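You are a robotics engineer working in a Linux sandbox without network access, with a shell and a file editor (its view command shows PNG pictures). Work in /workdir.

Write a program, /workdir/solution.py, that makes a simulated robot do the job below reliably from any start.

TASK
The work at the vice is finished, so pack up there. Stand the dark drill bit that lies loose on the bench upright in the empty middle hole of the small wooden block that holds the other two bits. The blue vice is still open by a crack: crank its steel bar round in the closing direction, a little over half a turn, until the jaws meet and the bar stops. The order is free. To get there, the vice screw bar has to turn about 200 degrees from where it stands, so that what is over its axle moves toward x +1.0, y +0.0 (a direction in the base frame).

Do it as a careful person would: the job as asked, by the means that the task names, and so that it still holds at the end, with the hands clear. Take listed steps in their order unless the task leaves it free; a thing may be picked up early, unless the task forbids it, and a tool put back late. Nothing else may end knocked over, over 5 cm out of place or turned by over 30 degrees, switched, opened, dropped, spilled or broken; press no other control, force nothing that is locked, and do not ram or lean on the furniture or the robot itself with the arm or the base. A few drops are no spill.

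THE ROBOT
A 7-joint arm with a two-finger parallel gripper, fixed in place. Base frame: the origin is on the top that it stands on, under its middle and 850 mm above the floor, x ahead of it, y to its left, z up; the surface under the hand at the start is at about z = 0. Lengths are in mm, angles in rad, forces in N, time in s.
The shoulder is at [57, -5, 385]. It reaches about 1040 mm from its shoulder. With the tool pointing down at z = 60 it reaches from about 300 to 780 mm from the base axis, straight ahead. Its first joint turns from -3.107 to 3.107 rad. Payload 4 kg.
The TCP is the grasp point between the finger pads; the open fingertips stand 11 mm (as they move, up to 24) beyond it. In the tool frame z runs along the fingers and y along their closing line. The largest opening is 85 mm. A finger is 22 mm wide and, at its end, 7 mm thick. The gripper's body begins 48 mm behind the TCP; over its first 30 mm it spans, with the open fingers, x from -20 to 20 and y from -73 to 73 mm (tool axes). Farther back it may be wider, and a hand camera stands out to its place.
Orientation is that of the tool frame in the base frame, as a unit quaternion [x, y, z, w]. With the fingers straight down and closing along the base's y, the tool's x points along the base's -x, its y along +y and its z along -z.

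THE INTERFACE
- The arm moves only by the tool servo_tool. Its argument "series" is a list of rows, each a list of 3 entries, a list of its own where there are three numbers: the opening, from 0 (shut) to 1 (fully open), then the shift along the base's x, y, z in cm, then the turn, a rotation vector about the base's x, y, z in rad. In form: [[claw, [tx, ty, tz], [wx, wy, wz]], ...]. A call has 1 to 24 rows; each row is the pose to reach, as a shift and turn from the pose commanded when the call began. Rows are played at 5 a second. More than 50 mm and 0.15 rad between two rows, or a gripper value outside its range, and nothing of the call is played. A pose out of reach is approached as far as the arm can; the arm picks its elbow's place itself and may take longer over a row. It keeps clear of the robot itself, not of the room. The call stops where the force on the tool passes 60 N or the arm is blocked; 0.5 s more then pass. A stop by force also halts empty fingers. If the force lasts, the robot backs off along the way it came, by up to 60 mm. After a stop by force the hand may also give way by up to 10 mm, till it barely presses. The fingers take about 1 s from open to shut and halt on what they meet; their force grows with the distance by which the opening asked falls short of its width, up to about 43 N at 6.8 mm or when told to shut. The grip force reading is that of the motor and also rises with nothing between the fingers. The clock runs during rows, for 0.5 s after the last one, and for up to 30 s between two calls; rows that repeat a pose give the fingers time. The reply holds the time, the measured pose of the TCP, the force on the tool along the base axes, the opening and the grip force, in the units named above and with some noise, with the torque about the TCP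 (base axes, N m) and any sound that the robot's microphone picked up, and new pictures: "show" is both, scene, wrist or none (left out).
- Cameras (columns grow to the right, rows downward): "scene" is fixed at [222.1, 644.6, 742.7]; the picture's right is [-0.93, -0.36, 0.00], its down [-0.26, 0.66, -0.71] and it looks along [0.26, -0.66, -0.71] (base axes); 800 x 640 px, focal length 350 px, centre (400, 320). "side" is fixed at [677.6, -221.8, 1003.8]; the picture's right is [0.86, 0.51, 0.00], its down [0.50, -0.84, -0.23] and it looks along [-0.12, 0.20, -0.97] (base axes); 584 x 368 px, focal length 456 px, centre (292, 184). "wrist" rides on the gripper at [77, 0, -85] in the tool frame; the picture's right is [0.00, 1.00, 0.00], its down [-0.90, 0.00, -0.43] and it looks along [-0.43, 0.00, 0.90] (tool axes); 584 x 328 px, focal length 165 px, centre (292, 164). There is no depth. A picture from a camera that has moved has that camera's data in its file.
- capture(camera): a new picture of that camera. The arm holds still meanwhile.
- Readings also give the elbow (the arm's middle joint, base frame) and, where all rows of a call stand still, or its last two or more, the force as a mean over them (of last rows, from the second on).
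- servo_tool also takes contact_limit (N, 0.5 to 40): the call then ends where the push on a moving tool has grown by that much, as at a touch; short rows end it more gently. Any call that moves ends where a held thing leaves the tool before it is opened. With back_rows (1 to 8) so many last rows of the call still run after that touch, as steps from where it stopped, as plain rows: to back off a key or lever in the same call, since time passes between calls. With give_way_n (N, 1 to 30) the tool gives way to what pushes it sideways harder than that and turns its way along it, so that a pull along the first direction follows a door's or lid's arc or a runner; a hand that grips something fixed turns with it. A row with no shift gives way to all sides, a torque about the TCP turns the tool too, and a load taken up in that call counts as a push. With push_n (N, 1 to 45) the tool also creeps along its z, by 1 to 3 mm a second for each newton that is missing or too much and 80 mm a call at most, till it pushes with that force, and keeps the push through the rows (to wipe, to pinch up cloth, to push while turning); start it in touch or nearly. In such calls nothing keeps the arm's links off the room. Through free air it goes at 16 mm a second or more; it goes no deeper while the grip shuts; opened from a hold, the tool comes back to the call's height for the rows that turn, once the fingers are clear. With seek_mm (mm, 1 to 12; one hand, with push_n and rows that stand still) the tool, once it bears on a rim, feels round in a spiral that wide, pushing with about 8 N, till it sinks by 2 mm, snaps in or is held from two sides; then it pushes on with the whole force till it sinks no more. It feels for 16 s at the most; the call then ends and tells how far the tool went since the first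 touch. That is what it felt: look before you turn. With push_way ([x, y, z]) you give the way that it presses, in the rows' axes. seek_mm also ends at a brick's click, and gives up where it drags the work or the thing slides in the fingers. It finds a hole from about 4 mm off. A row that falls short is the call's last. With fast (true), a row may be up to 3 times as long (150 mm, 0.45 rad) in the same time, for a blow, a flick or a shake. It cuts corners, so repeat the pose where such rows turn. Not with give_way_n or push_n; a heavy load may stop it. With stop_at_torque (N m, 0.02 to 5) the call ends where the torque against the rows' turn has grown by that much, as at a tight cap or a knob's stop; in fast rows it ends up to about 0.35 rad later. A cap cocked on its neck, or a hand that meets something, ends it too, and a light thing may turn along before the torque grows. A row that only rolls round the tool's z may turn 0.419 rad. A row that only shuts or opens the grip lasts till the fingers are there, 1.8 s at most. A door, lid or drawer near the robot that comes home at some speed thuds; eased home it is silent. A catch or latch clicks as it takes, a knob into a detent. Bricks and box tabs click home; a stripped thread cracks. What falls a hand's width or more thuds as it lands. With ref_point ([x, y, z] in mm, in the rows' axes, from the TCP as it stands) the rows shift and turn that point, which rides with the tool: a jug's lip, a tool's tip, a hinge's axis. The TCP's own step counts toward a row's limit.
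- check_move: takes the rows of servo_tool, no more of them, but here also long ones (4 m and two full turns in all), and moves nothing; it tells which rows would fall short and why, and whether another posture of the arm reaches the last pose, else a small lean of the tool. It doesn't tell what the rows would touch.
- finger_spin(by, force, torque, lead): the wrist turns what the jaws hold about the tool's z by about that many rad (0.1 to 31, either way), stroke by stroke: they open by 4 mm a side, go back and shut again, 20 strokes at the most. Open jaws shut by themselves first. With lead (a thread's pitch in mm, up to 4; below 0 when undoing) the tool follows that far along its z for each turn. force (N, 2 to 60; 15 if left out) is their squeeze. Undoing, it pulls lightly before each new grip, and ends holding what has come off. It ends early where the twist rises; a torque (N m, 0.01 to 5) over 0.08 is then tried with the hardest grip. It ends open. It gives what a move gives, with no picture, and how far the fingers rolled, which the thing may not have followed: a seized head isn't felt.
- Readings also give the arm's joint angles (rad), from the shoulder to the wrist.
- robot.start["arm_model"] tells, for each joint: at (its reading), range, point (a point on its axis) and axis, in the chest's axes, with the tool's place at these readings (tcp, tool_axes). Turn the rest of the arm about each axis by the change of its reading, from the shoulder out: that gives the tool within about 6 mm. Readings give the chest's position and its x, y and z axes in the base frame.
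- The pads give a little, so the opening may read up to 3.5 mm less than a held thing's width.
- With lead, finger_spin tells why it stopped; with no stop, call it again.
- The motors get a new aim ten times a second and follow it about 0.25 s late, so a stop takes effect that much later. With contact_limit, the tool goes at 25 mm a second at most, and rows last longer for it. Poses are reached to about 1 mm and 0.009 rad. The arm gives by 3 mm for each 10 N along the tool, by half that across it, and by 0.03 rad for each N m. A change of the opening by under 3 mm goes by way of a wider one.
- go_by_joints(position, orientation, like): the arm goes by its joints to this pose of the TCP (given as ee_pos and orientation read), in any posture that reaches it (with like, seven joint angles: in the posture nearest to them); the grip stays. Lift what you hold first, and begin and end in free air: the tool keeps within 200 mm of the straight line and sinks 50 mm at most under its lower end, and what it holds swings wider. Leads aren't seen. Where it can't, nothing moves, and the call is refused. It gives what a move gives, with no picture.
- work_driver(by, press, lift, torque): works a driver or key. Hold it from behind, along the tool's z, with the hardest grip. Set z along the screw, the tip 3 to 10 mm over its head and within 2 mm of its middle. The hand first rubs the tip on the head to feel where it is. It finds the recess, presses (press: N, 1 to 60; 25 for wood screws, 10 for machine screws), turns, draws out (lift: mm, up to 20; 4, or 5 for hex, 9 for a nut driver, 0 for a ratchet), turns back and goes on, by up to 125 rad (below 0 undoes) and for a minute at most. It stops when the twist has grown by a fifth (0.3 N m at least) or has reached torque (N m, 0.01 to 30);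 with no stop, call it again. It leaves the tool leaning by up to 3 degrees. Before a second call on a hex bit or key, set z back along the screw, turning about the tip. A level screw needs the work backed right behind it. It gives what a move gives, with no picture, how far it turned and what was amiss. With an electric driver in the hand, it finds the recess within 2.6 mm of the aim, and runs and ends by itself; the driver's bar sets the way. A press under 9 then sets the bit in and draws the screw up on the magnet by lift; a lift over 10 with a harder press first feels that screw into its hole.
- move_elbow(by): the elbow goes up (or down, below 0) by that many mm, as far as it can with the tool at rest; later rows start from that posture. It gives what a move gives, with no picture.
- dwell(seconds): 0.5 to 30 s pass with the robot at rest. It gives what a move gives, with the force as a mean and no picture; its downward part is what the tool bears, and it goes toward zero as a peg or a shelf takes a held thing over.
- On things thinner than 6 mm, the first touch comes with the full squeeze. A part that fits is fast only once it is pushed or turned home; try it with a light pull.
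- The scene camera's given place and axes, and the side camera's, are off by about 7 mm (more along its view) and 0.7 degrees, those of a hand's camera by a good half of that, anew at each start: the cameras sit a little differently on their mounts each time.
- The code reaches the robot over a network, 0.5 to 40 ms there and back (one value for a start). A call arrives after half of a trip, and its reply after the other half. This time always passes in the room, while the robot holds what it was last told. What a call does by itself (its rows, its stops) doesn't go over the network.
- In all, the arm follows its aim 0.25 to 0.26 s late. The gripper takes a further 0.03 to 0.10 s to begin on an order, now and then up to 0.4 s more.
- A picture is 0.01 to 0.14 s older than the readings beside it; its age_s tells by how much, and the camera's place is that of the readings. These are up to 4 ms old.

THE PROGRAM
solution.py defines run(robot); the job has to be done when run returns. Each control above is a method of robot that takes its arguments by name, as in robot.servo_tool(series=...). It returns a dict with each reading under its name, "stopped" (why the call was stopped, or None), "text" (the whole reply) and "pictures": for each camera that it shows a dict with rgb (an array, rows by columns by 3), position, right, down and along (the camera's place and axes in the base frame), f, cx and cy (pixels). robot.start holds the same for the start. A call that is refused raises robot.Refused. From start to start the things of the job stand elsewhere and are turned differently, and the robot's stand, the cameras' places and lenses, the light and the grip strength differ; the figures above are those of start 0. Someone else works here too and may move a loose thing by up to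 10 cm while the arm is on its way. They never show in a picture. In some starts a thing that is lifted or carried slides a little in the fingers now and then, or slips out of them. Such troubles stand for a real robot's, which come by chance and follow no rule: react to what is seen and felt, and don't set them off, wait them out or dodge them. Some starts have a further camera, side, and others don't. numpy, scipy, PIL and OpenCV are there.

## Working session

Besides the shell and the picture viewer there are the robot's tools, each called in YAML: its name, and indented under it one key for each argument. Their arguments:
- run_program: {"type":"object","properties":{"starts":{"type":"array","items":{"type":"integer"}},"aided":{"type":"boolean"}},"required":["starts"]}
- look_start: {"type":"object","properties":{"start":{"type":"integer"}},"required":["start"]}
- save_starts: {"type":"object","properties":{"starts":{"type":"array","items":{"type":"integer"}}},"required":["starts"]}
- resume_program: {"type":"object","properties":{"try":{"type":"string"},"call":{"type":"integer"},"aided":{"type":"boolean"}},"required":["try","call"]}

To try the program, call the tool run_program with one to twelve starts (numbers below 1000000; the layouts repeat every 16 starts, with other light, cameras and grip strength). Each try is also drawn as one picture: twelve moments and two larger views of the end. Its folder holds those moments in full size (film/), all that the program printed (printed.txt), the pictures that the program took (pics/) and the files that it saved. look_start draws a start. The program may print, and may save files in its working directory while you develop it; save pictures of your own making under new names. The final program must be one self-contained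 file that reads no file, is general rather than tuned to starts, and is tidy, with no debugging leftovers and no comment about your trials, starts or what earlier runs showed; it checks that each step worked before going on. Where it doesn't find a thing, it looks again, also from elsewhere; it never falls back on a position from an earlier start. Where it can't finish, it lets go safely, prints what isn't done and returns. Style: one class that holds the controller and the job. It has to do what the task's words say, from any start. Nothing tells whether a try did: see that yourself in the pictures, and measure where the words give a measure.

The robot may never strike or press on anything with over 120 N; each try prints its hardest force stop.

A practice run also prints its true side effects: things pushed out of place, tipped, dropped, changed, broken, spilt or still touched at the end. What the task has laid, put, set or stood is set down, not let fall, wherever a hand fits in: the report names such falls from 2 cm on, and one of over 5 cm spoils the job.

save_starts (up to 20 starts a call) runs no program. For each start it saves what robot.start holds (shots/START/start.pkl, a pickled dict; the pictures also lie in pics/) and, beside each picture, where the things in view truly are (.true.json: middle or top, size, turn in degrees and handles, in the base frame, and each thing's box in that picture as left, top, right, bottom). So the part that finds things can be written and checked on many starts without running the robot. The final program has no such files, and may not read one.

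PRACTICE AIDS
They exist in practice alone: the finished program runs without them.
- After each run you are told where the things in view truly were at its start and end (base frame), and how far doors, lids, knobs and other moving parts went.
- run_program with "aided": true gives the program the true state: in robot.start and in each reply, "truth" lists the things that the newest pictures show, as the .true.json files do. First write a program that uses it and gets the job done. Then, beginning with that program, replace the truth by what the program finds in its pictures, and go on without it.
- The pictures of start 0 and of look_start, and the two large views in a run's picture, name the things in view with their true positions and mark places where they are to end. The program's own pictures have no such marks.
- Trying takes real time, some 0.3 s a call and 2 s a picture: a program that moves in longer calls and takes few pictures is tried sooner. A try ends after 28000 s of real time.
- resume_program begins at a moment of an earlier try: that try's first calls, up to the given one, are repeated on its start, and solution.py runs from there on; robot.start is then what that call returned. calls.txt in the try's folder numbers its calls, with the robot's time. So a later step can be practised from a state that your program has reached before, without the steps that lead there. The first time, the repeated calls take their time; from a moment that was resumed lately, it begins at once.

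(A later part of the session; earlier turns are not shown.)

```bash
cd /workdir && cat p3b.py
```

```text
    # ------------------------------------------------------------ the vice

    def find_vice(self):
        """The bar's hub, plane and angle, sought at both ends of the blue body."""
        blue = find_blue(self.views)
        if blue is None:
            return None
        axle = np.cross(UP, CLOSING_WAY)
        for way in np.sign((blue - BENCH[0]) @ axle) * np.array([1.0, -1.0]):
            hub, views = at_height(blue, 45.0) + way * 145.0 * axle, []
            for _ in range(2):
                views += self.look_at_bar(hub, way)
                bars = find_rods(views, BAR, hub, 130.0)
                if not bars or bars[0].score < 0.3:
                    break
                hub = bars[0].centre
            else:
                bearing = bearing_of(CLOSING_WAY)
                if abs(bars[0].axis @ CLOSING_WAY) > 0.7:
                    bearing = bearing_of(bars[0].axis * np.sign(bars[0].axis @ CLOSING_WAY))
                angle = np.degrees(np.arctan2(bars[0].axis[2], bars[0].axis @ direction(bearing)))
                return SimpleNamespace(hub=hub, bearing=bearing, side=way, angle=angle, turned=0.0)
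        return None

    def look_at_bar(self, hub, side):
        offsets = [(110.0, 70.0 * side, 240.0), (50.0, 0.0, 240.0), (100.0, -110.0 * side, 210.0)]
        return self.look_at(hub, bearing_of(CLOSING_WAY) + 180.0, offsets)

    def ball_pose(self, angle):
        """The pose of the pads round the ball at this angle, leaning away from the vice's jaw."""
        vice = self.vice
        tilt = np.interp(angle, [60.0, 200.0, 235.0], [-32.0, -38.0, -45.0])
        return make_pose(vice.hub + BAR_ARM * direction(vice.bearing, angle), vice.bearing + 180.0, tilt)

    def ball_angle(self):
        arm = self.pose_of(BALL)[:3] - self.vice.hub
        return (np.degrees(np.arctan2(arm[2], arm @ direction(self.vice.bearing))) + 60.0) % 360.0 - 60.0

    def crank(self):
        """Take a ball of the bar over the top as far as the hand has room; gives the turn, and whether the bar stopped."""
        start = LAST_ANGLE + 10.0 + (self.vice.angle - LAST_ANGLE - 10.0) % 180.0
        grip = self.ball_pose(start)
        self.set_gap(BALL_GAP)
        before = tcp_pose(grip, BALL + [0.0, 0.0, 50.0])
        if not (self.travel(raised(before, SAFE_HEIGHT - before[2])) and self.move(before)):
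            raise Setback("the vice's bar is out of reach")
        try:
            if self.touch(grip, BALL, limit=6.0, step=6.0):
                raise Setback("something is in the way of the vice's bar")
            self.set_gap(BALL_WIDTH - 3.5)
            stops = []
            while self.ball_angle() > LAST_ANGLE + 2.0 and len(stops) < 8:
                if self.gap < BALL_WIDTH - 2.5:
                    break
                if not self.turn_ball(max(self.ball_angle() - 25.0, LAST_ANGLE)):
                    stops.append(self.ball_angle())
                    if len(stops) > 1 and stops[-2] - stops[-1] < 2.0:
                        return start - stops[-1], True
            return start - self.ball_angle(), False
        finally:
            self.set_gap(BALL_GAP)
            self.move(self.pose_of(BALL), point=BALL + [0.0, 0.0, 50.0])
            self.rise(SAFE_HEIGHT)

    def turn_ball(self, goal):
        """One piece of the arc, easing off whatever force doesn't act along it."""
        self.hold_still(3)
        angle, force = self.ball_angle(), np.array(self.state["wrist_force"])
        along = direction(self.vice.bearing, angle - 90.0)
        shift = self.pose_of(BALL)[:3] - self.ball_pose(angle)[:3] + 0.15 * (force - along * (force @ along))
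        arc = [tcp_pose(self.ball_pose(a) + np.r_[shift, 0.0, 0.0], BALL) for a in np.linspace(angle, goal, 9)[1:]]
        return self.follow(np.array(arc), contact_limit=12.0)

    def close_vice(self):
        """One stroke of the bar; tells whether the vice is shut after it."""
        self.vice = vice = self.vice or self.sight(self.find_vice)
        if vice is None:
            raise Setback("the vice's bar isn't to be seen")
        felt, stopped = self.crank()
        vice.hub, angle = refit_bar(self.look_at_bar(vice.hub, vice.side), vice)
        turn = (vice.angle - angle + 15.0) % 180.0 - 15.0
        vice.angle, vice.turned = angle, vice.turned + turn
        return stopped and abs(turn - felt) < 10.0 and vice.turned > CLOSING_TURN - 25.0

    # ------------------------------------------------------------ finding the bit

    def is_borne(self, rod):
        """Whether a bit could rest like this: borne on both sides of its middle, and not inside anything."""
        points = rod.centre + np.outer(np.linspace(-0.5, 0.5, 21) * BIT_LENGTH, rod.axis)
        room = points[:, 2] - BIT_RADIUS - self.ground(points)
        return max(room[:12].min(), room[-12:].min()) < 9.0 and np.median(room) > -9.0 and points[:, 2].min() > -7.0

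    def lying_bits(self, views, centre, reach):
        """Likely places of a bit that lies or leans, best first."""
        for view in views:
            cover(view, [self.block, self.offcut])
        rods = find_rods(views, BIT, at_height(centre, 10.0), reach, count=6)
        for rod in rods:
            rod.score -= 0.0 if self.is_borne(rod) else 0.12
        rods = [rod for rod in rods if rod.score > 0.3 and abs(pitch_of(rod.axis)) < 56.0]
        return sorted(rods, key=lambda rod: -rod.score)

    def upright_bit(self, views, centre, reach):
        """The likeliest place of a bit that stands on its end, other than the block's own two."""
        feet = level_grid(centre, reach, reach, 1.5).reshape(-1, 3)
        feet[:, 2] = self.ground(feet)
        guesses = np.c_[feet, np.zeros((len(feet), 2))] + [0.0, 0.0, BIT_LENGTH / 2.0, 0.0, 90.0]
        scores = rod_looks(views, BIT, guesses, np.linspace(-40.0, 40.0, 9)).mean(1) * (feet[:, 2] < 50.0)
        guess = guesses[scores.argmax()]
        return SimpleNamespace(centre=guess[:3], axis=UP, guess=guess, score=scores.max())

    def examine_lying(self, guess):
        """The bit as close views from both sides of it show it, if it lies near a guess."""
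        offsets = [(-30.0, 55.0, 200.0), (40.0, 0.0, 200.0), (-30.0, -55.0, 200.0)]
        for _ in range(3):
            heading = bearing_of(guess.axis)
            heading = min((heading, heading + 180.0), key=lambda h: abs(wrap(h - bearing_of(guess.centre) - 150.0)))
            views = self.look_at(guess.centre, heading, offsets)
            rods = self.lying_bits(views, guess.centre, 140.0)
            if not rods or rods[0].score < 0.4:
                return None
            near = np.linalg.norm(rods[0].centre - guess.centre) < 25.0 and abs(rods[0].axis @ guess.axis) > 0.85
            guess = rods[0]
            if near:
                return rested(tip_first(views, guess)) if guess.score > self.proof else None
        return None

    def examine_upright(self, guess):
        """The bit as low views from three sides show it, if it stands near a guess."""
        views = self.look_at(guess.centre, bearing_of(guess.centre) + 70.0,
                             [(-90.0, 110.0, 150.0), (-140.0, 0.0, 150.0), (-90.0, -110.0, 150.0)])
        rod = fit_rod(views, BIT, self.upright_bit(views, guess.centre, 15.0).guess, 1.0)
        return SimpleNamespace(centre=rod.centre, axis=UP) if rod.score > 0.35 and abs(rod.axis[2]) > 0.98 else None

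    def guesses(self):
        """Places of the loose bit: where it is expected, round about there, then anywhere on the bench."""
        if self.expected is None:
            yield from self.lying_bits(self.views, BENCH[0], BENCH[2])[:3]
        else:
            if self.expected.axis is not None:
                yield self.expected
            place = self.expected.centre
            offsets = [(0.0, 90.0, 270.0), (-110.0, 0.0, 270.0), (0.0, -90.0, 270.0), (70.0, 0.0, 270.0)]
            views = self.look_at(place, bearing_of(place) + 130.0, offsets)
            yield from self.lying_bits(views, place, 260.0)[:2]
            yield self.upright_bit(views, place, 75.0)
        for camera_poses in SURVEYS[::-1]:
            self.survey(camera_poses)
            yield from self.lying_bits(self.views, BENCH[0], BENCH[2])[:3]

    def find_bit(self):
        for guess in self.guesses():
            self.set_gap(BIT_GAP)
            bit = self.examine_upright(guess) if guess.axis[2] == 1.0 else self.examine_lying(guess)
            if bit is not None:
                self.expected = bit
                return bit
        self.proof = max(self.proof - 0.04, 0.45)
        raise Setback("the loose bit isn't to be seen")

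    # ------------------------------------------------------------ laying the bit ready

    def find_offcut(self):
        if self.offcut is not None:
            views = self.look_at(self.offcut.top, bearing_of(self.offcut.top) + 120.0, [(-30.0, 60.0, 260.0), (-30.0, -60.0, 260.0)])
            self.offcut = find_box(views, OFFCUT, self.offcut.top, 260.0)
        return self.offcut

    def choose_rest(self, bit):
        """Where on an edge of the offcut the bit is to lie, and the way its tip is to point."""
        offcut, choices = self.offcut, []
        for bearing in (offcut.bearing + 90.0, offcut.bearing - 90.0):
            for along in (-45.0, 45.0):
                edge = offcut.top + direction(bearing) * OFFCUT[1] / 2.0 + along * direction(offcut.bearing)
                taking = make_pose(edge + 24.0 * direction(bearing) + 50.0 * UP, bearing, TAKING_TILT)
                cost = max(self.overlap([taking], point=PADS) + 25.0, 0.0) + 0.1 * np.linalg.norm(edge - bit.centre)
                cost += 0.3 * max(220.0 - np.linalg.norm(taking[:3] + 100.0 * direction(bearing) - self.block.top), 0.0)
                choices.append((cost, edge + (OVERHANG - BIT_LENGTH / 2.0) * direction(bearing) + BIT_RADIUS * UP, bearing))
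        return min(choices, key=lambda choice: choice[0])[1:]

    def choose_pinch(self, bit):
        """The pose of the fingertips round the bit that has most room, with the bit across the fingers."""
        choices = []
        pitch = pitch_of(bit.axis)
        for way in (1, -1):
            heading = bearing_of(way * bit.axis)
            for along in (0.0, 15.0, -15.0, 30.0, -30.0):
                pose = make_pose(bit.centre + along * bit.axis, heading, way * np.clip(pitch, -40.0, 40.0))
                points = swept([tcp_pose(pose, TIPS)], hand_points(BIT_GAP + 6.0))
                cost = np.maximum(self.ground(points) - points[..., 2] - 4.0, 0.0).sum() / 5.0 + 0.1 * abs(along - 10.0)
                cost += max(abs(pose[3] - bearing_of(pose) - 170.0) - 100.0, 0.0) / 4.0
                choices.append((cost, pose, way, along, way * pitch))
        return min(choices, key=lambda choice: choice[0])[1:]

    def make_room(self, pinch):
        """Come down on the bit's free side, and with the back of a finger ease away what stands on its other."""
        aside = direction(pinch[3] + 90.0)
        left, right = (self.ground(pinch[:3] + way * np.outer(np.arange(6.0, 27.0, 4.0), aside)).mean() for way in (1, -1))
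        free = np.r_[aside if left < right else -aside, 0.0, 0.0]
        for shift in (12.0, 24.0, -12.0):
            self.move(raised(self.pose_of(TIPS), 15.0), raised(pinch + shift * free, 55.0), point=TIPS)
            if not self.touch(raised(pinch + shift * free, 9.0), TIPS, limit=5.0, step=6.0):
                self.touch(raised(pinch - 3.0 * np.sign(shift) * free, 9.0), TIPS, limit=15.0)
                self.move(raised(pinch, 9.0), point=TIPS)
                return

    def lay_ready(self, bit):
        """Pinch the bit from above and lay it on the offcut with its tip over the edge."""
        centre, bearing = self.choose_rest(bit)
        pinch, way, along, slope = self.choose_pinch(bit)
        laying = make_pose(centre + along * direction(bearing), bearing + 90.0 * (1 - way), pinch[4] - slope)
        if not self.travel(tcp_pose(raised(pinch, 55.0), TIPS)):
            raise Setback("the bit is out of reach")
        if self.touch(raised(pinch, 7.0), TIPS, limit=5.0, step=6.0):
            self.make_room(pinch)
            raise Setback("there was no room for the fingers round the bit")
        self.settle(raised(pinch, 7.0), TIPS)
        self.touch(raised(pinch, -7.0), TIPS, step=2.0)
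        self.set_gap(0.0)
        self.check_hold()
        held = self.axes.T @ (bit.centre + along * bit.axis - self.pos) * [0.0, 0.0, 1.0]
        load = [held + self.axes.T @ bit.axis * (s - along) for s in np.linspace(-55.0, 55.0, 12)]
        here = self.pose_of(held)
        z = max(here[2] + 15.0, CARRY_HEIGHT)
        z += max(self.overlap([raised(here, z - here[2]), raised(laying, z - laying[2])], load, held) + 10.0, 0.0)
        self.move(raised(here, z - here[2]), raised(laying, z - laying[2]), raised(laying, 12.0), point=held, step=20.0)
        self.check_hold()
        self.touch(raised(laying, -4.0), held, step=2.0)
        self.set_gap(BIT_GAP)
        self.move(raised(self.pose_of(), 30.0))
        self.expected = SimpleNamespace(centre=centre, axis=direction(bearing))

    # ------------------------------------------------------------ standing the bit in its hole

    def choose_grip(self, bit):
        """The pose of the pads round the tip of a bit that stands upright or lies over the offcut's edge."""
        def cost(grip):
            cramped = max(self.overlap([grip], point=PADS) + 20.0, 0.0) + max(overreach(grip, PADS) + 15.0, 0.0)
            return cramped + 0.1 * abs(abs(grip[3] - bearing_of(grip) - 180.0) - 100.0)

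        if bit.axis[2] == 1.0:
            place = bit.centre + (BIT_LENGTH / 2.0 - TIP_HOLD) * UP
            return min((make_pose(place, heading, TAKING_TILT + 90.0) for heading in range(0, 360, 20)), key=cost)
        hold = min(overhang(bit, self.offcut) - 22.0, TIP_HOLD)
        return make_pose(bit.centre + (BIT_LENGTH / 2.0 - hold) * bit.axis, bearing_of(bit.axis), TAKING_TILT)

    def take_by_tip(self, bit):
        """Grip the bit's tip with the tilted hand, deep between the pads."""
        grip = self.choose_grip(bit)
        if not self.travel(tcp_pose(raised(grip, 45.0), PADS)):
            raise Setback("the bit's tip is out of reach")
        if self.touch(grip, PADS, limit=4.0, step=5.0):
            raise Setback("something is in the way of the bit's tip")
        self.settle(grip, PADS)
        self.set_gap(0.0)
        self.check_hold()
        self.foot = self.axes.T @ (bit.centre - bit.axis * BIT_LENGTH / 2.0 - self.pos) * [1.0, 0.0, 1.0]
        self.trail = [self.pose_of(self.foot)]

    def upright_tilt(self):
        x, _, z = self.foot - PADS
        return np.degrees(np.arctan2(x, z))

    def beside_hole(self, heading):
        """The pose of the foot just over the block's top, where it doesn't hide the middle hole."""
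        aside = direction(heading + 90.0)
        place = self.block.top - 12.0 * aside * np.sign(aside @ direction(self.block.bearing)) + 15.0 * UP
        return np.r_[place, heading, self.upright_tilt()]

    def route_to(self, beside):
        """Poses of the foot that lead to the block's side, clear of its two bits."""
        here, normal = self.pose_of(self.foot), direction(self.block.bearing + 90.0)
        before = np.r_[self.block.top + 45.0 * normal * np.sign((here[:3] - self.block.top) @ normal), beside[3:]]
        z = max(self.ground(np.linspace(here[:3], before[:3], 60)).max() + 15.0, CARRY_HEIGHT, here[2])
        low = max(self.ground(np.linspace(before[:3], beside[:3], 9)).max() + 15.0, CARRY_HEIGHT)
        return [raised(here, z - here[2]), np.r_[here[:2], z, beside[3:]], raised(before, z - before[2]),
                raised(before, min(low, z) - before[2])]

    def choose_heading(self):
        """A heading for the insertion that is within reach and doesn't lean the hand over the taller bit."""
        block, choices = self.block, []
        azimuth = bearing_of(block.top)
        for turn in np.r_[20.0:101.0:10.0, -20.0:-101.0:-10.0]:
            for heading in azimuth + (block.bearing + turn - azimuth) % 360.0 + np.array([-360.0, 0.0, 360.0]):
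                seated = np.r_[block.top - HOLE_DEPTH * UP, heading, self.upright_tilt()]
                body = swept([tcp_pose(seated, self.foot)], hand_points(BIT_GAP))
                cost = max((height_under(self.terrain, body) - body[..., 2]).max() + 20.0, 0.0)
                cost += 0.3 * abs(abs(turn) - 75.0) + 0.2 * abs(abs(heading - azimuth - 180.0) - 90.0)
                cost += 2.0 * max(overreach(seated, self.foot) + 15.0, 0.0) + 0.02 * abs(heading - self.heading)
                if abs(heading - azimuth - 180.0) < 230.0:
                    choices.append((cost, seated))
        for _, seated in sorted(choices, key=lambda choice: choice[0]):
            beside = self.beside_hole(seated[3])
            if self.reaches(*self.route_to(beside), beside, seated, point=self.foot):
                return seated[3]
        raise Setback("the bit block is out of reach")

    def carry(self, *goals):
        """Move the held bit's foot from goal to goal."""
        done = self.move(*goals, point=self.foot, step=25.0)
        self.check_hold()
        if not done:
            raise Setback("the way with the bit is blocked")

    def carry_on(self, *goals):
        """Carry the bit along a way that can be retraced."""
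        for goal in goals:
            if np.abs(goal - self.trail[-1]).max() > 2.0:
                self.carry(goal)
                self.trail.append(goal)

    def bring_to_block(self):
        """Swing the bit upright and take it, low over the bench, to just beside the hole; gives that pose."""
        lifted = raised(self.trail[0], CARRY_HEIGHT - self.trail[0][2])
        self.carry_on(lifted, np.r_[lifted[:4], self.upright_tilt()])
        beside = self.beside_hole(self.choose_heading())
        self.carry_on(*self.route_to(beside))
        blocked = self.touch(beside, self.foot, limit=4.0, step=5.0)
        view = self.look()
        self.check_hold()
        block = fit_box([view], BLOCK, self.block.top, self.block.bearing)
        moved = np.linalg.norm(block.top - self.block.top) > 6.0
        if blocked or moved or block.score < 0.09 or fit_hole(view, block)[1] < 0.35:
            raise Setback("the bit block isn't where it was seen")
        self.trail.append(beside)
        return beside

    def aim_at_hole(self, beside):
        """Stand the bit on the block and see its foot and the hole together; gives the foot's pose in the mouth."""
        felt = self.touch(raised(beside, -25.0), self.foot, step=2.0)
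        view = self.look()
        self.check_hold()
        if not felt:
            raise Setback("the block's top wasn't felt")
        foot = fit_foot(view, at_height(self.pose_of(self.foot), BLOCK[2]), self.pose_of(PADS)[:3])
        self.foot = self.axes.T @ (foot - self.pos)
        self.block = fit_box([view], BLOCK, self.block.top, self.block.bearing, spread=2.0)
        self.block.top = fit_hole(view, self.block)[0]
        return np.r_[self.block.top, beside[3], self.upright_tilt()]

    def depth(self):
        return BLOCK[2] - self.pose_of(self.foot)[2]

    def probe(self, mouth):
        """Lower the foot lightly at one place, and tell whether it went down the hole."""
        self.carry(raised(self.pose_of(self.foot), self.depth() + 2.5), raised(mouth, 2.5))
        self.touch(raised(mouth, -6.0), self.foot, limit=2.0, step=1.5)
        for _ in range(3):
            if 3.0 < self.depth() < HOLE_DEPTH - 2.5:
                self.touch(raised(self.pose_of(self.foot), self.depth() - HOLE_DEPTH - 3.0), self.foot, limit=4.0)
        return self.depth() > HOLE_DEPTH / 2.0

    def insert(self):
        """Put the bit into the middle hole, down to its floor, and let go."""
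        beside = self.bring_to_block()
        for _ in range(5):
            mouth = self.aim_at_hole(beside)
            if any(self.probe(mouth + [x, y, 0.0, 0.0, 0.0]) for x, y in PROBES):
                self.set_gap(BIT_GAP)
                self.move(self.pose_of(PADS), point=PADS + [0.0, 0.0, 60.0], step=15.0)
                self.lose_track()
                return
            beside = self.beside_hole(beside[3])
            self.carry(raised(self.pose_of(self.foot), self.depth() + 5.0), beside)
        raise Setback("the bit doesn't go into the hole")

    def check_block(self):
        """Look at the block from close by; tells whether a bit stands in its middle hole."""
        if self.block is None:
            return None
        for _ in range(3):
            place = self.block.top
            views = self.look_at(place, bearing_of(place) + 170.0, [(50.0, 55.0, 250.0), (50.0, -55.0, 250.0)])
            if not self.note_block(views, place, 220.0):
                break
            if np.linalg.norm(self.block.top - place) < 15.0:
                return all(hole_filled(view, self.block) for view in views)
        return None

    def stand_bit(self):
        """One step toward the bit standing in its hole; tells whether it stands there."""
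        self.set_gap(BIT_GAP)
        stands = self.sight(self.check_block)
        if stands is None:
            raise Setback("the bit block isn't to be seen")
        if not stands:
            if self.sight(self.find_offcut) is None:
                raise Setback("there is nothing to lay the bit on")
            bit = self.find_bit()
            if 28.0 < overhang(bit, self.offcut) < 46.0:
                bit.centre[2] = OFFCUT[2] + BIT_RADIUS
            elif bit.axis[2] < 1.0:
                self.lay_ready(bit)
                return False
            self.take_by_tip(bit)
            self.insert()
            stands = self.check_block()
        return bool(stands)

    # ------------------------------------------------------------ the whole job

    def let_go(self):
        """Set the bit down if it is still held, back along its way if that is known, and lift the hand clear."""
        if self.holds_bit() and self.foot is not None:
            self.move(raised(self.pose_of(self.foot), max(self.depth() + 5.0, 0.0)), point=self.foot)
            for pose in self.trail[:0:-1]:
                self.move(pose, point=self.foot, step=25.0)
            self.touch(raised(self.trail[0], -3.0), self.foot)
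            self.lose_track()
        elif self.holds_bit():
            self.touch(raised(self.pose_of(TIPS), -self.pose_of(TIPS)[2] - 3.0), TIPS, step=5.0)
            self.lose_track()
        if self.gap < BIT_GAP - 2.0:
            self.set_gap(BIT_GAP)
        self.rise(SAFE_HEIGHT)

    def persist(self, step, seconds):
        """Repeat a step, for some time at most, until it tells that its part of the job is done."""
        deadline, setbacks = self.state["t"] + seconds, 0
        while self.state["t"] < deadline and setbacks < 20:
            try:
                self.let_go()
                if self.terrain is None:
                    self.survey(SURVEYS[setbacks % 2])
                if step():
                    return True
            except (Setback, self.robot.Refused) as trouble:
                print(f"Trying again: {trouble}.")
                setbacks += 1
        return False

    def run(self):
        shut = self.persist(self.close_vice, VICE_PATIENCE)
        stands = self.persist(self.stand_bit, BIT_PATIENCE)
        with suppress(self.robot.Refused):
            self.let_go()
        print("The vice is shut." if shut else "Not done: the vice isn't shut.")
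        print("The bit stands in its hole." if stands else "Not done: the bit doesn't stand in its hole.")


def run(robot):
    PackUp(robot).run()
```

```bash
cd /workdir && cat p2b.py; cat wrap.py; cat build.sh
```

```text
# ---------------------------------------------------------------- finding things

def climb(score, start, spread, rounds=14, tries=60):
    """Improve a guess by trying ever smaller changes of it; gives the best guess and its score."""
    random = np.random.default_rng(0)
    best = np.array(start, float)
    for k in range(rounds):
        trials = best + random.normal(size=(tries, len(best))) * spread * 0.78 ** k * random.random((tries, 1))
        trials[0] = best
        scores = score(trials)
        best = trials[scores.argmax()]
    return best, float(scores.max())


def turned_peaks(flat, centre, step, turn, score, count):
    """The best places and bearings for a pattern, which score() seeks along the rows of a level picture."""
    middle = len(flat) // 2
    peaks = []
    for bearing in np.arange(0.0, 180.0, turn):
        turning = cv2.getRotationMatrix2D((middle, middle), bearing, 1.0)
        scores = score(cv2.warpAffine(flat, turning, flat.shape[:2], borderMode=cv2.BORDER_REPLICATE))
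        for r, c in np.argwhere((scores > 0.1) & (scores == cv2.dilate(scores, np.ones((7, 31))))):
            place = centre + step * ((c - middle) * direction(bearing) + (r - middle) * direction(bearing + 90.0))
            if np.hypot(r - middle, c - middle) < middle - 10:
                peaks.append((scores[r, c], place, bearing))
    best = []
    for _, place, bearing in sorted(peaks, key=lambda peak: -peak[0]):
        if all(np.linalg.norm(place - other) > 20.0 for other, _ in best):
            best.append((place, bearing))
            if len(best) == count:
                break
    return best


def outline_fit(views, size, guesses):
    """How well the outline of a wooden box fits at each guess (x, y, bearing)."""
    centres = np.c_[guesses[:, :2], np.zeros(len(guesses))]
    total, weights = np.zeros((4, len(guesses))), np.full((4, len(guesses)), 0.05)
    for view in views:
        for side in range(4):
            outward, along = direction(guesses[:, 2] + 90.0 * side), direction(guesses[:, 2] + 90.0 * side + 90.0)
            middle = centres + outward * size[side % 2] / 2.0
            facing = ((view.pos - middle) * outward).sum(1) > 0.0
            middle[:, 2] = np.where(facing, 0.0, size[2])
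            across = unit(np.cross(along, view.pos - middle)) * np.linalg.norm(view.pos - middle, axis=1)[:, None] / view.f
            points = middle[:, None] + along[:, None] * np.linspace(-0.42, 0.42, 14)[:, None] * size[1 - side % 2]
            values = sample(view, points[:, :, None] + across[:, None, None] * np.array([-2.0, -0.7, 0.7, 2.0])[:, None])
            yellow = np.exp(values[..., YELLOW])
            edge = (yellow @ [1.0, 1.0, -1.0, -1.0]) / yellow.sum(-1)
            weight = seen(values).all(-1) * (steepness(view, middle) ** 2 * np.where(facing, 0.3, 1.0))[:, None]
            total[side] += (weight * edge).mean(1)
            weights[side] += weight.mean(1)
    sides = total / weights
    return (2.0 * sides.mean(0) + sides.min(0)) / 3.0


def fit_box(views, size, centre, bearing, spread=4.0):
    best, score = climb(lambda guesses: outline_fit(views, size, guesses), [*centre[:2], bearing], spread)
    return SimpleNamespace(top=at_height(best, size[2]), bearing=best[2], size=size, score=score)


def find_box(views, size, centre, reach, step=2.5):
    """The wooden box of this size: its top is yellow from every side, and the bench round it isn't."""
    grid = level_grid(at_height(centre, size[2]), reach, reach, step)
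    values = np.array([sample(view, grid) for view in views])
    usable = seen(values) & np.array([steepness(view, grid) > 0.7 for view in views])
    flat = np.where(usable, values[..., YELLOW], 9.0).min(0)
    flat[~usable.any(0)] = np.median(flat[usable.any(0)])
    length, width = (round(s / step / 2.0) for s in size[:2])

    def score(turned):
        strips = ((cv2.blur(turned, (2 * length - 3, 3)), width, 0), (cv2.blur(turned, (3, 2 * width - 3)), length, 1))
        sides = [np.roll(strip, way * (half - 2), axis) - np.roll(strip, way * (half + 2), axis)
                 for strip, half, axis in strips for way in (1, -1)]
        return (np.mean(sides, 0) + np.min(sides, 0)) / 2.0

    boxes = [fit_box(views, size, *peak) for peak in turned_peaks(flat, centre, step, 5.0, score, 3)]
    return max((box for box in boxes if box.score > 0.17), key=lambda box: box.score, default=None)


def dark_steel(cuts):
    """How much cuts across a line look like dark steel: colder or far darker than two sides of one hue."""
    core = (cuts[1] + cuts[2] + cuts[3]) / 3.0
    dip = 0.7 * np.minimum(cuts[0], cuts[4]) + 0.15 * (cuts[0] + cuts[4]) - core
    cold, dark = 22.0 * dip[..., RED] + 8.0 * dip[..., WARM] - 0.85, 2.0 * dip[..., GREY] - 1.2
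    bright = np.maximum(core[..., GREY] - 4.45, 0.0)
    unlike = np.maximum(np.abs(cuts[0] - cuts[4])[..., HUE] - 0.12, 0.0)
    return np.tanh(np.maximum(cold, dark).clip(-0.2)) * np.exp(-3.0 * bright - 40.0 * unlike)


def bright_steel(cuts):
    """How much cuts across a line look like bright steel: full of edges, on a calm ground that isn't blue."""
    blue = np.minimum(cuts[0], cuts[4])[..., HUE] < -0.2
    return (cuts[1:4, ..., BUSY].mean(0) - (cuts[0] + cuts[4])[..., BUSY] / 2.0) * np.where(blue, 0.3, 1.0)


# Kinds of rod: length, the half of it that a hub hides, where cuts across it are read, and how it may lie.
BIT = SimpleNamespace(length=BIT_LENGTH, hub=1.5, step=1.8, across=np.array([-3, -1, 0, 1, 3]), looks=dark_steel,
                      levels=np.arange(3.0, 70.0, 5.0), slopes=np.arange(-48.0, 49.0, 6.0))
BAR = SimpleNamespace(length=2.0 * BAR_ARM + 18.0, hub=17.0, step=1.6, across=np.array([-5, -3, 0, 3, 5]),
                      looks=bright_steel, levels=np.arange(20.0, 81.0, 5.0), slopes=np.arange(-64.0, 65.0, 4.0))


def cuts_across(view, guesses, along, across):
    """The tones across (first axis) and along (third) rods given as x, y, z, bearing and pitch (second)."""
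    axes = direction(guesses[:, 3], guesses[:, 4])
    points = guesses[:, None, :3] + axes[:, None] * along[:, None]
    sideways = unit(np.cross(axes, guesses[:, :3] - view.pos))[:, None]
    return np.array([sample(view, points + sideways * offset) for offset in across])


def rod_looks(views, kind, guesses, along):
    """How much the views together show this kind of rod, at places along each guess."""
    heights = guesses[:, 2:3] + np.sin(np.radians(guesses[:, 4:])) * along
    total, weights = 0.0, 0.5
    for view in views:
        cuts = cuts_across(view, guesses, along, kind.step * kind.across)
        weight = seen(cuts).all(0) * (cuts[2, ..., COVER] < heights + 12.0) * steepness(view, guesses[:, None, :3]) ** 2
        total, weights = total + weight * kind.looks(cuts), weights + weight
    return total / weights


def fit_rod(views, kind, guess, spread):
    half = kind.length / 2.0
    beyond = half + np.array([2.5, 6.0, 9.0, 12.0])
    bare = np.linspace(kind.hub, half - 1.5, 15)
    along = np.r_[beyond, -beyond, bare, -bare]

    def score(guesses):
        looks = rod_looks(views, kind, guesses, along)
        return looks[:, 8:].mean(1) - 0.6 * np.maximum(looks[:, :4].mean(1), looks[:, 4:8].mean(1)).clip(0.0)

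    for scale in (spread, spread / 2.0):
        ahead, aside = direction(guess[3], guess[4]), direction(guess[3] + 90.0)
        slid = guess + np.outer(np.arange(-30.0, 31.0, 1.5), np.r_[ahead, 0.0, 0.0])
        start = slid[score(slid).argmax()]
        ways = scale * linalg.block_diag([ahead, aside, 2.0 * np.cross(ahead, aside)], 1.5, 3.0)
        change, best = climb(lambda changes: score(start + changes @ ways), np.zeros(5), 1.0, rounds=10)
        guess = start + change @ ways
    return SimpleNamespace(centre=guess[:3], axis=direction(guess[3], guess[4]), guess=guess, score=best)


def rods_in_sight(view, place, bearing, levels, slopes):
    """Guesses at these levels and at various slopes, each of which a view would show as this level line."""
    ray, level = place - view.pos, direction(bearing)
    middles = view.pos + np.outer((levels - view.pos[2]) / ray[2], ray)
    rising = unit(np.cross(np.cross(level, ray), level))
    axes = direction(slopes)[:, :2] @ [level, rising]
    return np.array([[*middle, bearing_of(axis), pitch_of(axis)] for axis in axes for middle in middles])


def find_rods(views, kind, centre, reach, count=4):
    """Rods near a place, best first: lines of single views, lifted to where the other views see them too."""
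    def score(turned):
        cuts = np.array([np.roll(turned, k, 0) for k in kind.across])
        return cv2.blur(kind.looks(cuts) * seen(cuts).all(0), (round(0.75 * kind.length / kind.step), 1))

    rough = []
    for view in views:
        middle, span = (centre, reach) if reach < view.pos[2] else (at_height(view.pos, centre[2]), view.pos[2])
        flat = sample(view, level_grid(middle, span, span, kind.step))
        for place, bearing in turned_peaks(flat, middle, kind.step, 7.5, score, 6):
            if np.linalg.norm(place - centre) < reach:
                guesses = rods_in_sight(view, place, bearing, kind.levels, kind.slopes)
                scores = rod_looks(views, kind, guesses, np.linspace(-0.4, 0.4, 9) * kind.length).mean(1)
                rough.append((scores.max(), guesses[scores.argmax()]))
    rods = []
    for _, guess in sorted(rough, key=lambda entry: -entry[0]):
        if len(rods) < count and all(np.linalg.norm(guess[:3] - rod.centre) > 0.3 * kind.length for rod in rods):
            rods.append(fit_rod(views, kind, guess, 3.0))
    return sorted(rods, key=lambda rod: -rod.score)


def tip_first(views, bit):
    """The bit with its axis from the plain shank to the fluted tip."""
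    along = np.arange(-60.0, 60.1, 0.5)
    ripple = np.zeros(len(along))
    for view in views:
        cuts = cuts_across(view, bit.guess[None], along, np.arange(-6.0, 6.1, 1.0))[:, 0]
        if seen(cuts).all():
            shades = ((cuts[0] + cuts[-1]) / 2.0 - cuts[3:-3])[..., GREY]
            waves = ndimage.gaussian_filter1d(shades, 3.0) - ndimage.gaussian_filter1d(shades, 12.0)
            ripple += (waves ** 2).sum(0)
    behind, ahead = (ripple[np.abs(along - way * 27.0) < 9.0].mean() for way in (-1, 1))
    return SimpleNamespace(centre=bit.centre, axis=bit.axis if ahead > behind else -bit.axis, score=bit.score)


def rested(bit):
    """The bit with a small slope taken as none, and no lower than the bench."""
    axis = bit.axis if abs(pitch_of(bit.axis)) > 12.0 else unit(at_height(bit.axis, 0.0))
    lowest = BIT_RADIUS + abs(axis[2]) * BIT_LENGTH / 2.0
    return SimpleNamespace(centre=at_height(bit.centre, max(bit.centre[2], lowest)), axis=axis, score=bit.score)


def find_blue(views, step=6.0):
    """The middle of the biggest blue thing that stands on the bench."""
    grid = level_grid(at_height(BENCH[0], 60.0), *BENCH[1:], step)
    votes, looks = 0.0, 0.0
    for view in views:
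        usable = seen(sample(view, grid)) & (steepness(view, grid) > 0.6)
        red, green, blue = sample(view, grid, view.rgb).transpose(2, 0, 1)
        votes, looks = votes + usable * (blue > 1.3 * red + 8.0), looks + usable
    labels, count = ndimage.label(ndimage.binary_opening((votes >= 2) & (votes > 0.7 * looks), iterations=2))
    if not count:
        return None
    return grid[labels == np.bincount(labels[labels > 0]).argmax()].mean(0)


def refit_bar(views, vice):
    """The bar's hub, which travels with the screw, and its angle from the closing way upward."""
    axle = direction(vice.bearing + 90.0)
    bare = np.linspace(BAR.hub + 5.0, BAR_ARM, 12)

    def score(changes):
        guesses = np.c_[vice.hub + changes[:, :1] * axle, np.full(len(changes), vice.bearing), changes[:, 1]]
        return rod_looks(views, BAR, guesses, np.r_[bare, -bare]).mean(1)

    changes = np.mgrid[-6.0:6.1:1.0, 0.0:180.0:2.0].reshape(2, -1).T
    (shift, angle), _ = climb(score, changes[score(changes).argmax()], np.array([1.0, 2.0]), rounds=6)
    return vice.hub + shift * axle, angle


def standing_looks(views, foot, low, high):
    """How much the views show an upright bit over this place, between two heights."""
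    guess = np.array([[foot[0], foot[1], 0.0, 0.0, 90.0]])
    shifts = np.array([[x, y, 0.0, 0.0, 0.0] for x in (-1.5, 0.0, 1.5) for y in (-1.5, 0.0, 1.5)])
    return rod_looks(views, BIT, guess + shifts, np.linspace(low, high, 16)).mean(1).max()


def hole_filled(view, block):
    """Whether a dark stripe leaves the middle hole across the block's top, the way an upright bit would."""
    away = unit(at_height(block.top - view.pos, 0.0))
    stripe = block.top + np.outer(np.linspace(7.0, 15.0, 7), away)
    cuts = sample(view, stripe[:, None] + np.outer([-7.0, -2.0, -1.0, 0.0, 1.0, 2.0, 7.0], np.cross(UP, away)))[..., GREY]
    return np.median(cuts[:, [0, -1]].max(1) - cuts[:, 1:-1].min(1)) > 0.55


def overhang(bit, box):
    """How far the bit's tip stands out over an edge of the box that it lies square on."""
    for side in range(4):
        outward = direction(box.bearing + 90.0 * side)
        if bit.axis @ outward > 0.95 and abs(bit.centre[2] - box.top[2] - BIT_RADIUS) < 5.0:
            return (bit.centre - box.top) @ outward - box.size[side % 2] / 2.0 + BIT_LENGTH / 2.0
    return 0.0


def edge_contrast(view, points, outward):
    """How much brighter it is just outside an outline than just inside."""
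    ray = unit(points - view.pos)
    pixel = unit(outward - ray * (outward * ray).sum(-1, keepdims=True)) * np.linalg.norm(points - view.pos, axis=-1, keepdims=True) / view.f
    outside, inside = (np.exp(sample(view, points + way * 0.8 * pixel)[..., GREY]) for way in (1, -1))
    return outside - inside


def fit_foot(view, foot, grip):
    """Where the held bit stands on a bright level surface, by the outline of its lower end."""
    toward = unit(at_height(view.pos - foot, 0.0))
    rim = direction(bearing_of(toward) + np.r_[np.full(5, -90.0), np.linspace(-60.0, 60.0, 10), np.full(5, 90.0)])
    rises = np.r_[np.linspace(2.0, 12.0, 5), np.zeros(10), np.linspace(2.0, 12.0, 5)]

    def score(guesses):
        feet = np.c_[guesses, np.full(len(guesses), foot[2])]
        points = feet[:, None] + BIT_RADIUS * rim + unit(grip - feet)[:, None] * rises[:, None]
        contrast = edge_contrast(view, points, rim)
        parts = np.array([contrast[:, part].mean(1) for part in (slice(0, 5), slice(5, 15), slice(15, 20))])
        return parts.mean(0) + parts.min(0)

    guesses = level_grid(foot, 10.0, 4.0, 0.5, bearing_of(toward)).reshape(-1, 3)[:, :2]
    return at_height(climb(score, guesses[score(guesses).argmax()], 0.5, rounds=6)[0], foot[2])


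def fit_hole(view, block):
    """The middle of the square mouth of the block's middle hole, and how dark that is against the wood."""
    outward = np.repeat(direction(block.bearing + 90.0 * np.arange(4)), 5, 0)
    rim = HOLE_WIDTH / 2.0 * outward + np.cross(UP, outward) * np.tile(np.linspace(-2.0, 2.0, 5), 4)[:, None]

    def score(guesses):
        points = np.c_[guesses, np.full(len(guesses), BLOCK[2])][:, None] + rim
        sides = edge_contrast(view, points, outward).reshape(-1, 4, 5).mean(2)
        return sides.mean(1) + sides.min(1)

    guesses = level_grid(block.top, 5.0, 5.0, 0.5).reshape(-1, 3)[:, :2]
    best, contrast = climb(score, guesses[score(guesses).argmax()], 0.5, rounds=6)
    wood = np.exp(np.median(sample(view, level_grid(block.top, 15.0, 15.0, 3.0, block.bearing))[..., GREY]))
    return at_height(best, BLOCK[2]), contrast / max(wood, 10.0)


# ======== dev wrapper
import pickle as _pickle, traceback as _tb, time as _time
def _pack(r):
    r=dict(r)
    if r.get('pictures'):
        r['pictures']={k:dict(p,rgb=cv2.imencode('.png',np.asarray(p['rgb']))[1]) for k,p in r['pictures'].items() if k=='wrist'}
    return r
class _Logged:
    def __init__(s,robot):
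        s.robot=robot; s.start=robot.start; s.Refused=robot.Refused; s.log=[('start',{},_pack(robot.start))]
    def __getattr__(s,name):
        def call(**kw):
            try: r=getattr(s.robot,name)(**kw)
            except s.Refused as e:
                s.log.append((name,kw,{'refused':str(e)})); note('REFUSED',name,str(e)[:200]); raise
            s.log.append((name,kw,_pack(r))); return r
        return call
_notes=[]
def note(*a): _notes.append(' '.join(str(np.round(x,2)) if isinstance(x,(np.ndarray,float)) else str(x) for x in a))
def _short(x):
    if isinstance(x,SimpleNamespace): return '{'+' '.join(f'{k}={_short(v)}' for k,v in vars(x).items() if k in('top','bearing','score','centre','axis','hub','angle','turned'))+'}'
    if isinstance(x,(list,tuple)): return '['+' '.join(_short(v) for v in x[:4])+']'
    if isinstance(x,np.ndarray): return '('+','.join('%.1f'%v if abs(v)>1 else '%.2f'%v for v in x.ravel()[:6])+')'
    if isinstance(x,(float,np.floating)): return '%.2f'%x
    return str(x)
_job=[None]
def _truth(j):
    t=j.state.get('truth') or []
    return ' '.join(f"T:{x['centre']} {x['yaw']} {x['tilt']}" if 'bit' in x['name'] else f"V:{x['now']}" for x in t if x['name'] in('medium drill bit','vice screw bar'))
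def _trace(f,name):
    def g(*a,**k):
        if a and isinstance(a[0],PackUp): _job[0]=a[0]
        try: r=f(*a,**k); return r
        except Exception as e: r='!'+repr(e)[:80]; raise
        except BaseException: r='END'; raise
        finally:
            j=_job[0]; s=j.state if j else {}
            extra=f" | p{_short(j.pose_of())} g{s['finger_gap']} F{s['wrist_force']} q6={s['joint angles'][5]:.1f} {(s.get('stopped') or '')[:30]} {_truth(j)}" if a and isinstance(a[0],PackUp) else ''
            note(f"#{len(j.robot.log)-1 if j and hasattr(j.robot,'log') and isinstance(j.robot,_Logged) else ''}",name,_short(r),extra)
    return g
for _n in 'unwind find_vice turn_ball crank close_vice lying_bits upright_bit examine_lying examine_upright choose_grip choose_rest choose_pinch make_room lay_ready take_by_tip choose_heading bring_to_block find_block_again aim_at_hole probe insert check_block let_go touch survey'.split():
    if hasattr(PackUp,_n): setattr(PackUp,_n,_trace(getattr(PackUp,_n),_n))
for _n in 'refit_bar fit_hole fit_foot overhang hole_filled standing_looks find_box calibrate'.split(): globals()[_n]=_trace(globals()[_n],_n)
_run=run
VICE_PATIENCE,BIT_PATIENCE=200.,950.
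def run(robot):
    r=_Logged(robot)
    try: _run(r)
    except Exception: print(_tb.format_exc()[-700:])
    finally:
        _pickle.dump(r.log,open('log.pkl','wb')); open('notes.txt','w').write('\n'.join(_notes)+'\n')
#!/bin/sh
cd /workdir; cat p1_head.py p2a.py p2b.py p3a.py p3b.py > solution.py
[ -n "$2" ] && cat $2 >> solution.py
[ "$1" = dev ] && cat wrap.py >> solution.py
python3 -c "import solution"
```

```bash
cd /workdir && cat sn.py; grep -n "turn_ball\|crank\|close_vice\|refit_bar\|find_vice" runs/021_start34/notes.txt | cut -c1-230
```

```text
import sys,re,glob
f=sorted(glob.glob(f'runs/{sys.argv[1]}'))[-1]+'/notes.txt'
a=int(sys.argv[2]) if len(sys.argv)>2 else 0; b=int(sys.argv[3]) if len(sys.argv)>3 else 10**9
only=(sys.argv[4] if len(sys.argv)>4 else 'examine_lying,examine_upright,lay_ready,take_by_tip,insert,make_room,find_block_again,survey').split(',')
def r0(m): return str(round(float(m[0]))) if abs(float(m[0]))>1.5 else m[0]
for l in open(f):
    m=re.match(r'#(\d+) (\w+)',l)
    if m: cur=int(m[1])
    if not a<=cur<=b or (m and m[2] not in only and only!=['all']): continue
    l=re.sub(r' V:\S+','',l) if not m or m[2] not in('turn_ball','crank','close_vice') else l
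    l=re.sub(r' F\[.*?\]','',l) if not m or m[2] not in('turn_ball','touch') else l
    if m and m[2] in('examine_lying','examine_upright','lying_bits','choose_pinch'): l=re.sub(r'\| p.*?q6=\S+','',l)
    l=re.sub(r'stopped in row (\d+): the (\w+) \w* ?\w*',r'sr\1\2',l).replace('Setback','').replace("the bit isn't in the fingers",'lost').replace('centre=','').replace('axis=','').replace('score=','')
    l=re.sub(r'-?\d+\.\d+',r0,l); l=re.sub(r' +',' ',l)
    print(l.rstrip()[:190])
11:#46 find_vice {hub=(830.7,200.0,47.3) bearing=0.23 angle=19.66 turned=0.00}  | p(716.5,303.9,147.3,180.1,-32.3) g85.0 F[-0.5, 0.3, -0.7] q6=0.4  
13:#55 turn_ball True  | p(752.8,199.9,59.9,180.2,-36.8) g11.9 F[1.2, -3.1, -1.8] q6=-0.0  
14:#57 turn_ball True  | p(762.5,199.6,90.8,180.0,-35.7) g11.9 F[-0.5, -2.9, -1.2] q6=0.1  
15:#59 turn_ball True  | p(787.2,198.9,116.1,180.5,-34.8) g11.9 F[-0.8, -2.7, -1.8] q6=0.2  
16:#61 turn_ball True  | p(817.7,198.5,127.3,180.4,-33.9) g11.9 F[-1.6, -4.1, -0.1] q6=0.4  
17:#63 turn_ball True  | p(850.6,198.1,124.1,180.1,-32.3) g11.9 F[-1.8, -5.2, 0.1] q6=0.5  
18:#65 turn_ball True  | p(873.6,198.0,112.0,180.1,-32.3) g11.9 F[-0.7, -3.4, 0.4] q6=0.6  
19:#68 crank [147.36 False]  | p(848.1,199.2,200.5,180.3,-31.8) g36.1 F[-0.2, 0.7, -0.3] q6=0.6  
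20:#80 refit_bar [(830.7,197.7,47.3) 48.76] 
21:#80 close_vice False  | p(713.6,312.7,151.6,180.0,-32.9) g36.1 F[0.4, 0.1, 0.0] q6=0.4  
24:#90 turn_ball True  | p(756.9,197.2,20.2,180.1,-38.4) g12.0 F[-0.8, 2.3, -0.5] q6=-0.1  
25:#92 turn_ball True  | p(749.1,197.0,52.1,180.5,-37.0) g12.0 F[-3.6, 1.7, -0.8] q6=-0.1  
26:#94 turn_ball False  | p(749.3,197.2,58.1,179.9,-36.7) g12.0 F[-3.7, 1.8, -0.9] q6=-0.0 stopped in row 4: the force on 
27:#96 turn_ball False  | p(750.2,197.0,63.1,180.4,-36.5) g12.0 F[-3.9, 1.3, 0.3] q6=-0.0 stopped in row 4: the force on 
28:#98 turn_ball False  | p(749.8,197.1,67.5,180.3,-35.9) g12.4 F[-0.9, 0.7, 0.5] q6=0.0 stopped in row 6: the force on 
29:#100 turn_ball False  | p(748.7,196.7,71.6,180.1,-35.9) g13.4 F[1.2, 0.2, 0.4] q6=0.0 stopped in row 5: the force on 
30:#102 turn_ball True  | p(763.1,197.2,101.6,180.3,-35.1) g7.5 F[-0.4, 0.3, -0.8] q6=0.1  
31:#105 crank [86.33 False]  | p(731.6,196.4,197.8,180.3,-35.0) g36.4 F[-0.8, -0.7, -0.8] q6=0.2  
33:#118 refit_bar [(830.7,196.9,47.3) 4.10] 
34:#118 close_vice False  | p(713.6,307.1,141.2,180.2,-34.6) g36.4 F[0.1, 0.8, 1.0] q6=0.3  
37:#128 turn_ball False  | p(749.7,197.1,55.4,180.1,-36.4) g12.2 F[-1.5, 0.9, 2.0] q6=-0.0 stopped in row 6: the force on 
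38:#130 turn_ball False  | p(748.5,197.0,61.4,179.9,-36.5) g12.2 F[-1.3, 0.9, 1.7] q6=-0.0 stopped in row 5: the force on 
39:#132 turn_ball False  | p(749.3,196.8,68.3,180.3,-36.3) g12.8 F[-2.7, 0.3, -1.0] q6=-0.0 stopped in row 5: the force on 
40:#134 turn_ball False  | p(756.5,197.0,88.5,180.0,-36.4) g7.9 F[0.0, -0.3, -0.1] q6=0.1 stopped in row 6: the held thi 
41:#137 crank [31.33 False]  | p(726.8,197.8,199.4,179.9,-36.5) g36.1 F[-0.1, 0.2, 0.2] q6=0.2  
42:#149 refit_bar [(830.7,197.1,47.3) 0.23] 
43:#149 close_vice False  | p(713.8,309.7,141.0,180.0,-33.7) g36.1 F[0.0, -0.1, -0.1] q6=0.3  
46:#159 turn_ball False  | p(751.3,197.1,56.6,180.3,-36.5) g12.2 F[-1.9, -2.2, 1.2] q6=-0.0 stopped in row 5: the force on 
47:#161 turn_ball False  | p(752.6,196.8,66.5,180.1,-36.1) g12.5 F[-0.1, -1.6, 2.0] q6=0.0 stopped in row 6: the force on 
48:#163 turn_ball False  | p(752.2,198.4,73.2,180.7,-35.6) g8.2 F[1.0, -0.5, 0.1] q6=0.0 stopped in row 7: the force on 
49:#166 crank [15.87 False]  | p(721.9,196.5,199.5,180.5,-35.7) g35.9 F[-0.5, -0.3, -1.0] q6=0.2  
51:#179 refit_bar [(830.7,197.0,47.3) 3.83] 
52:#179 close_vice False  | p(718.0,302.4,136.5,180.0,-33.2) g35.9 F[-0.9, 0.8, -0.3] q6=0.3  
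```

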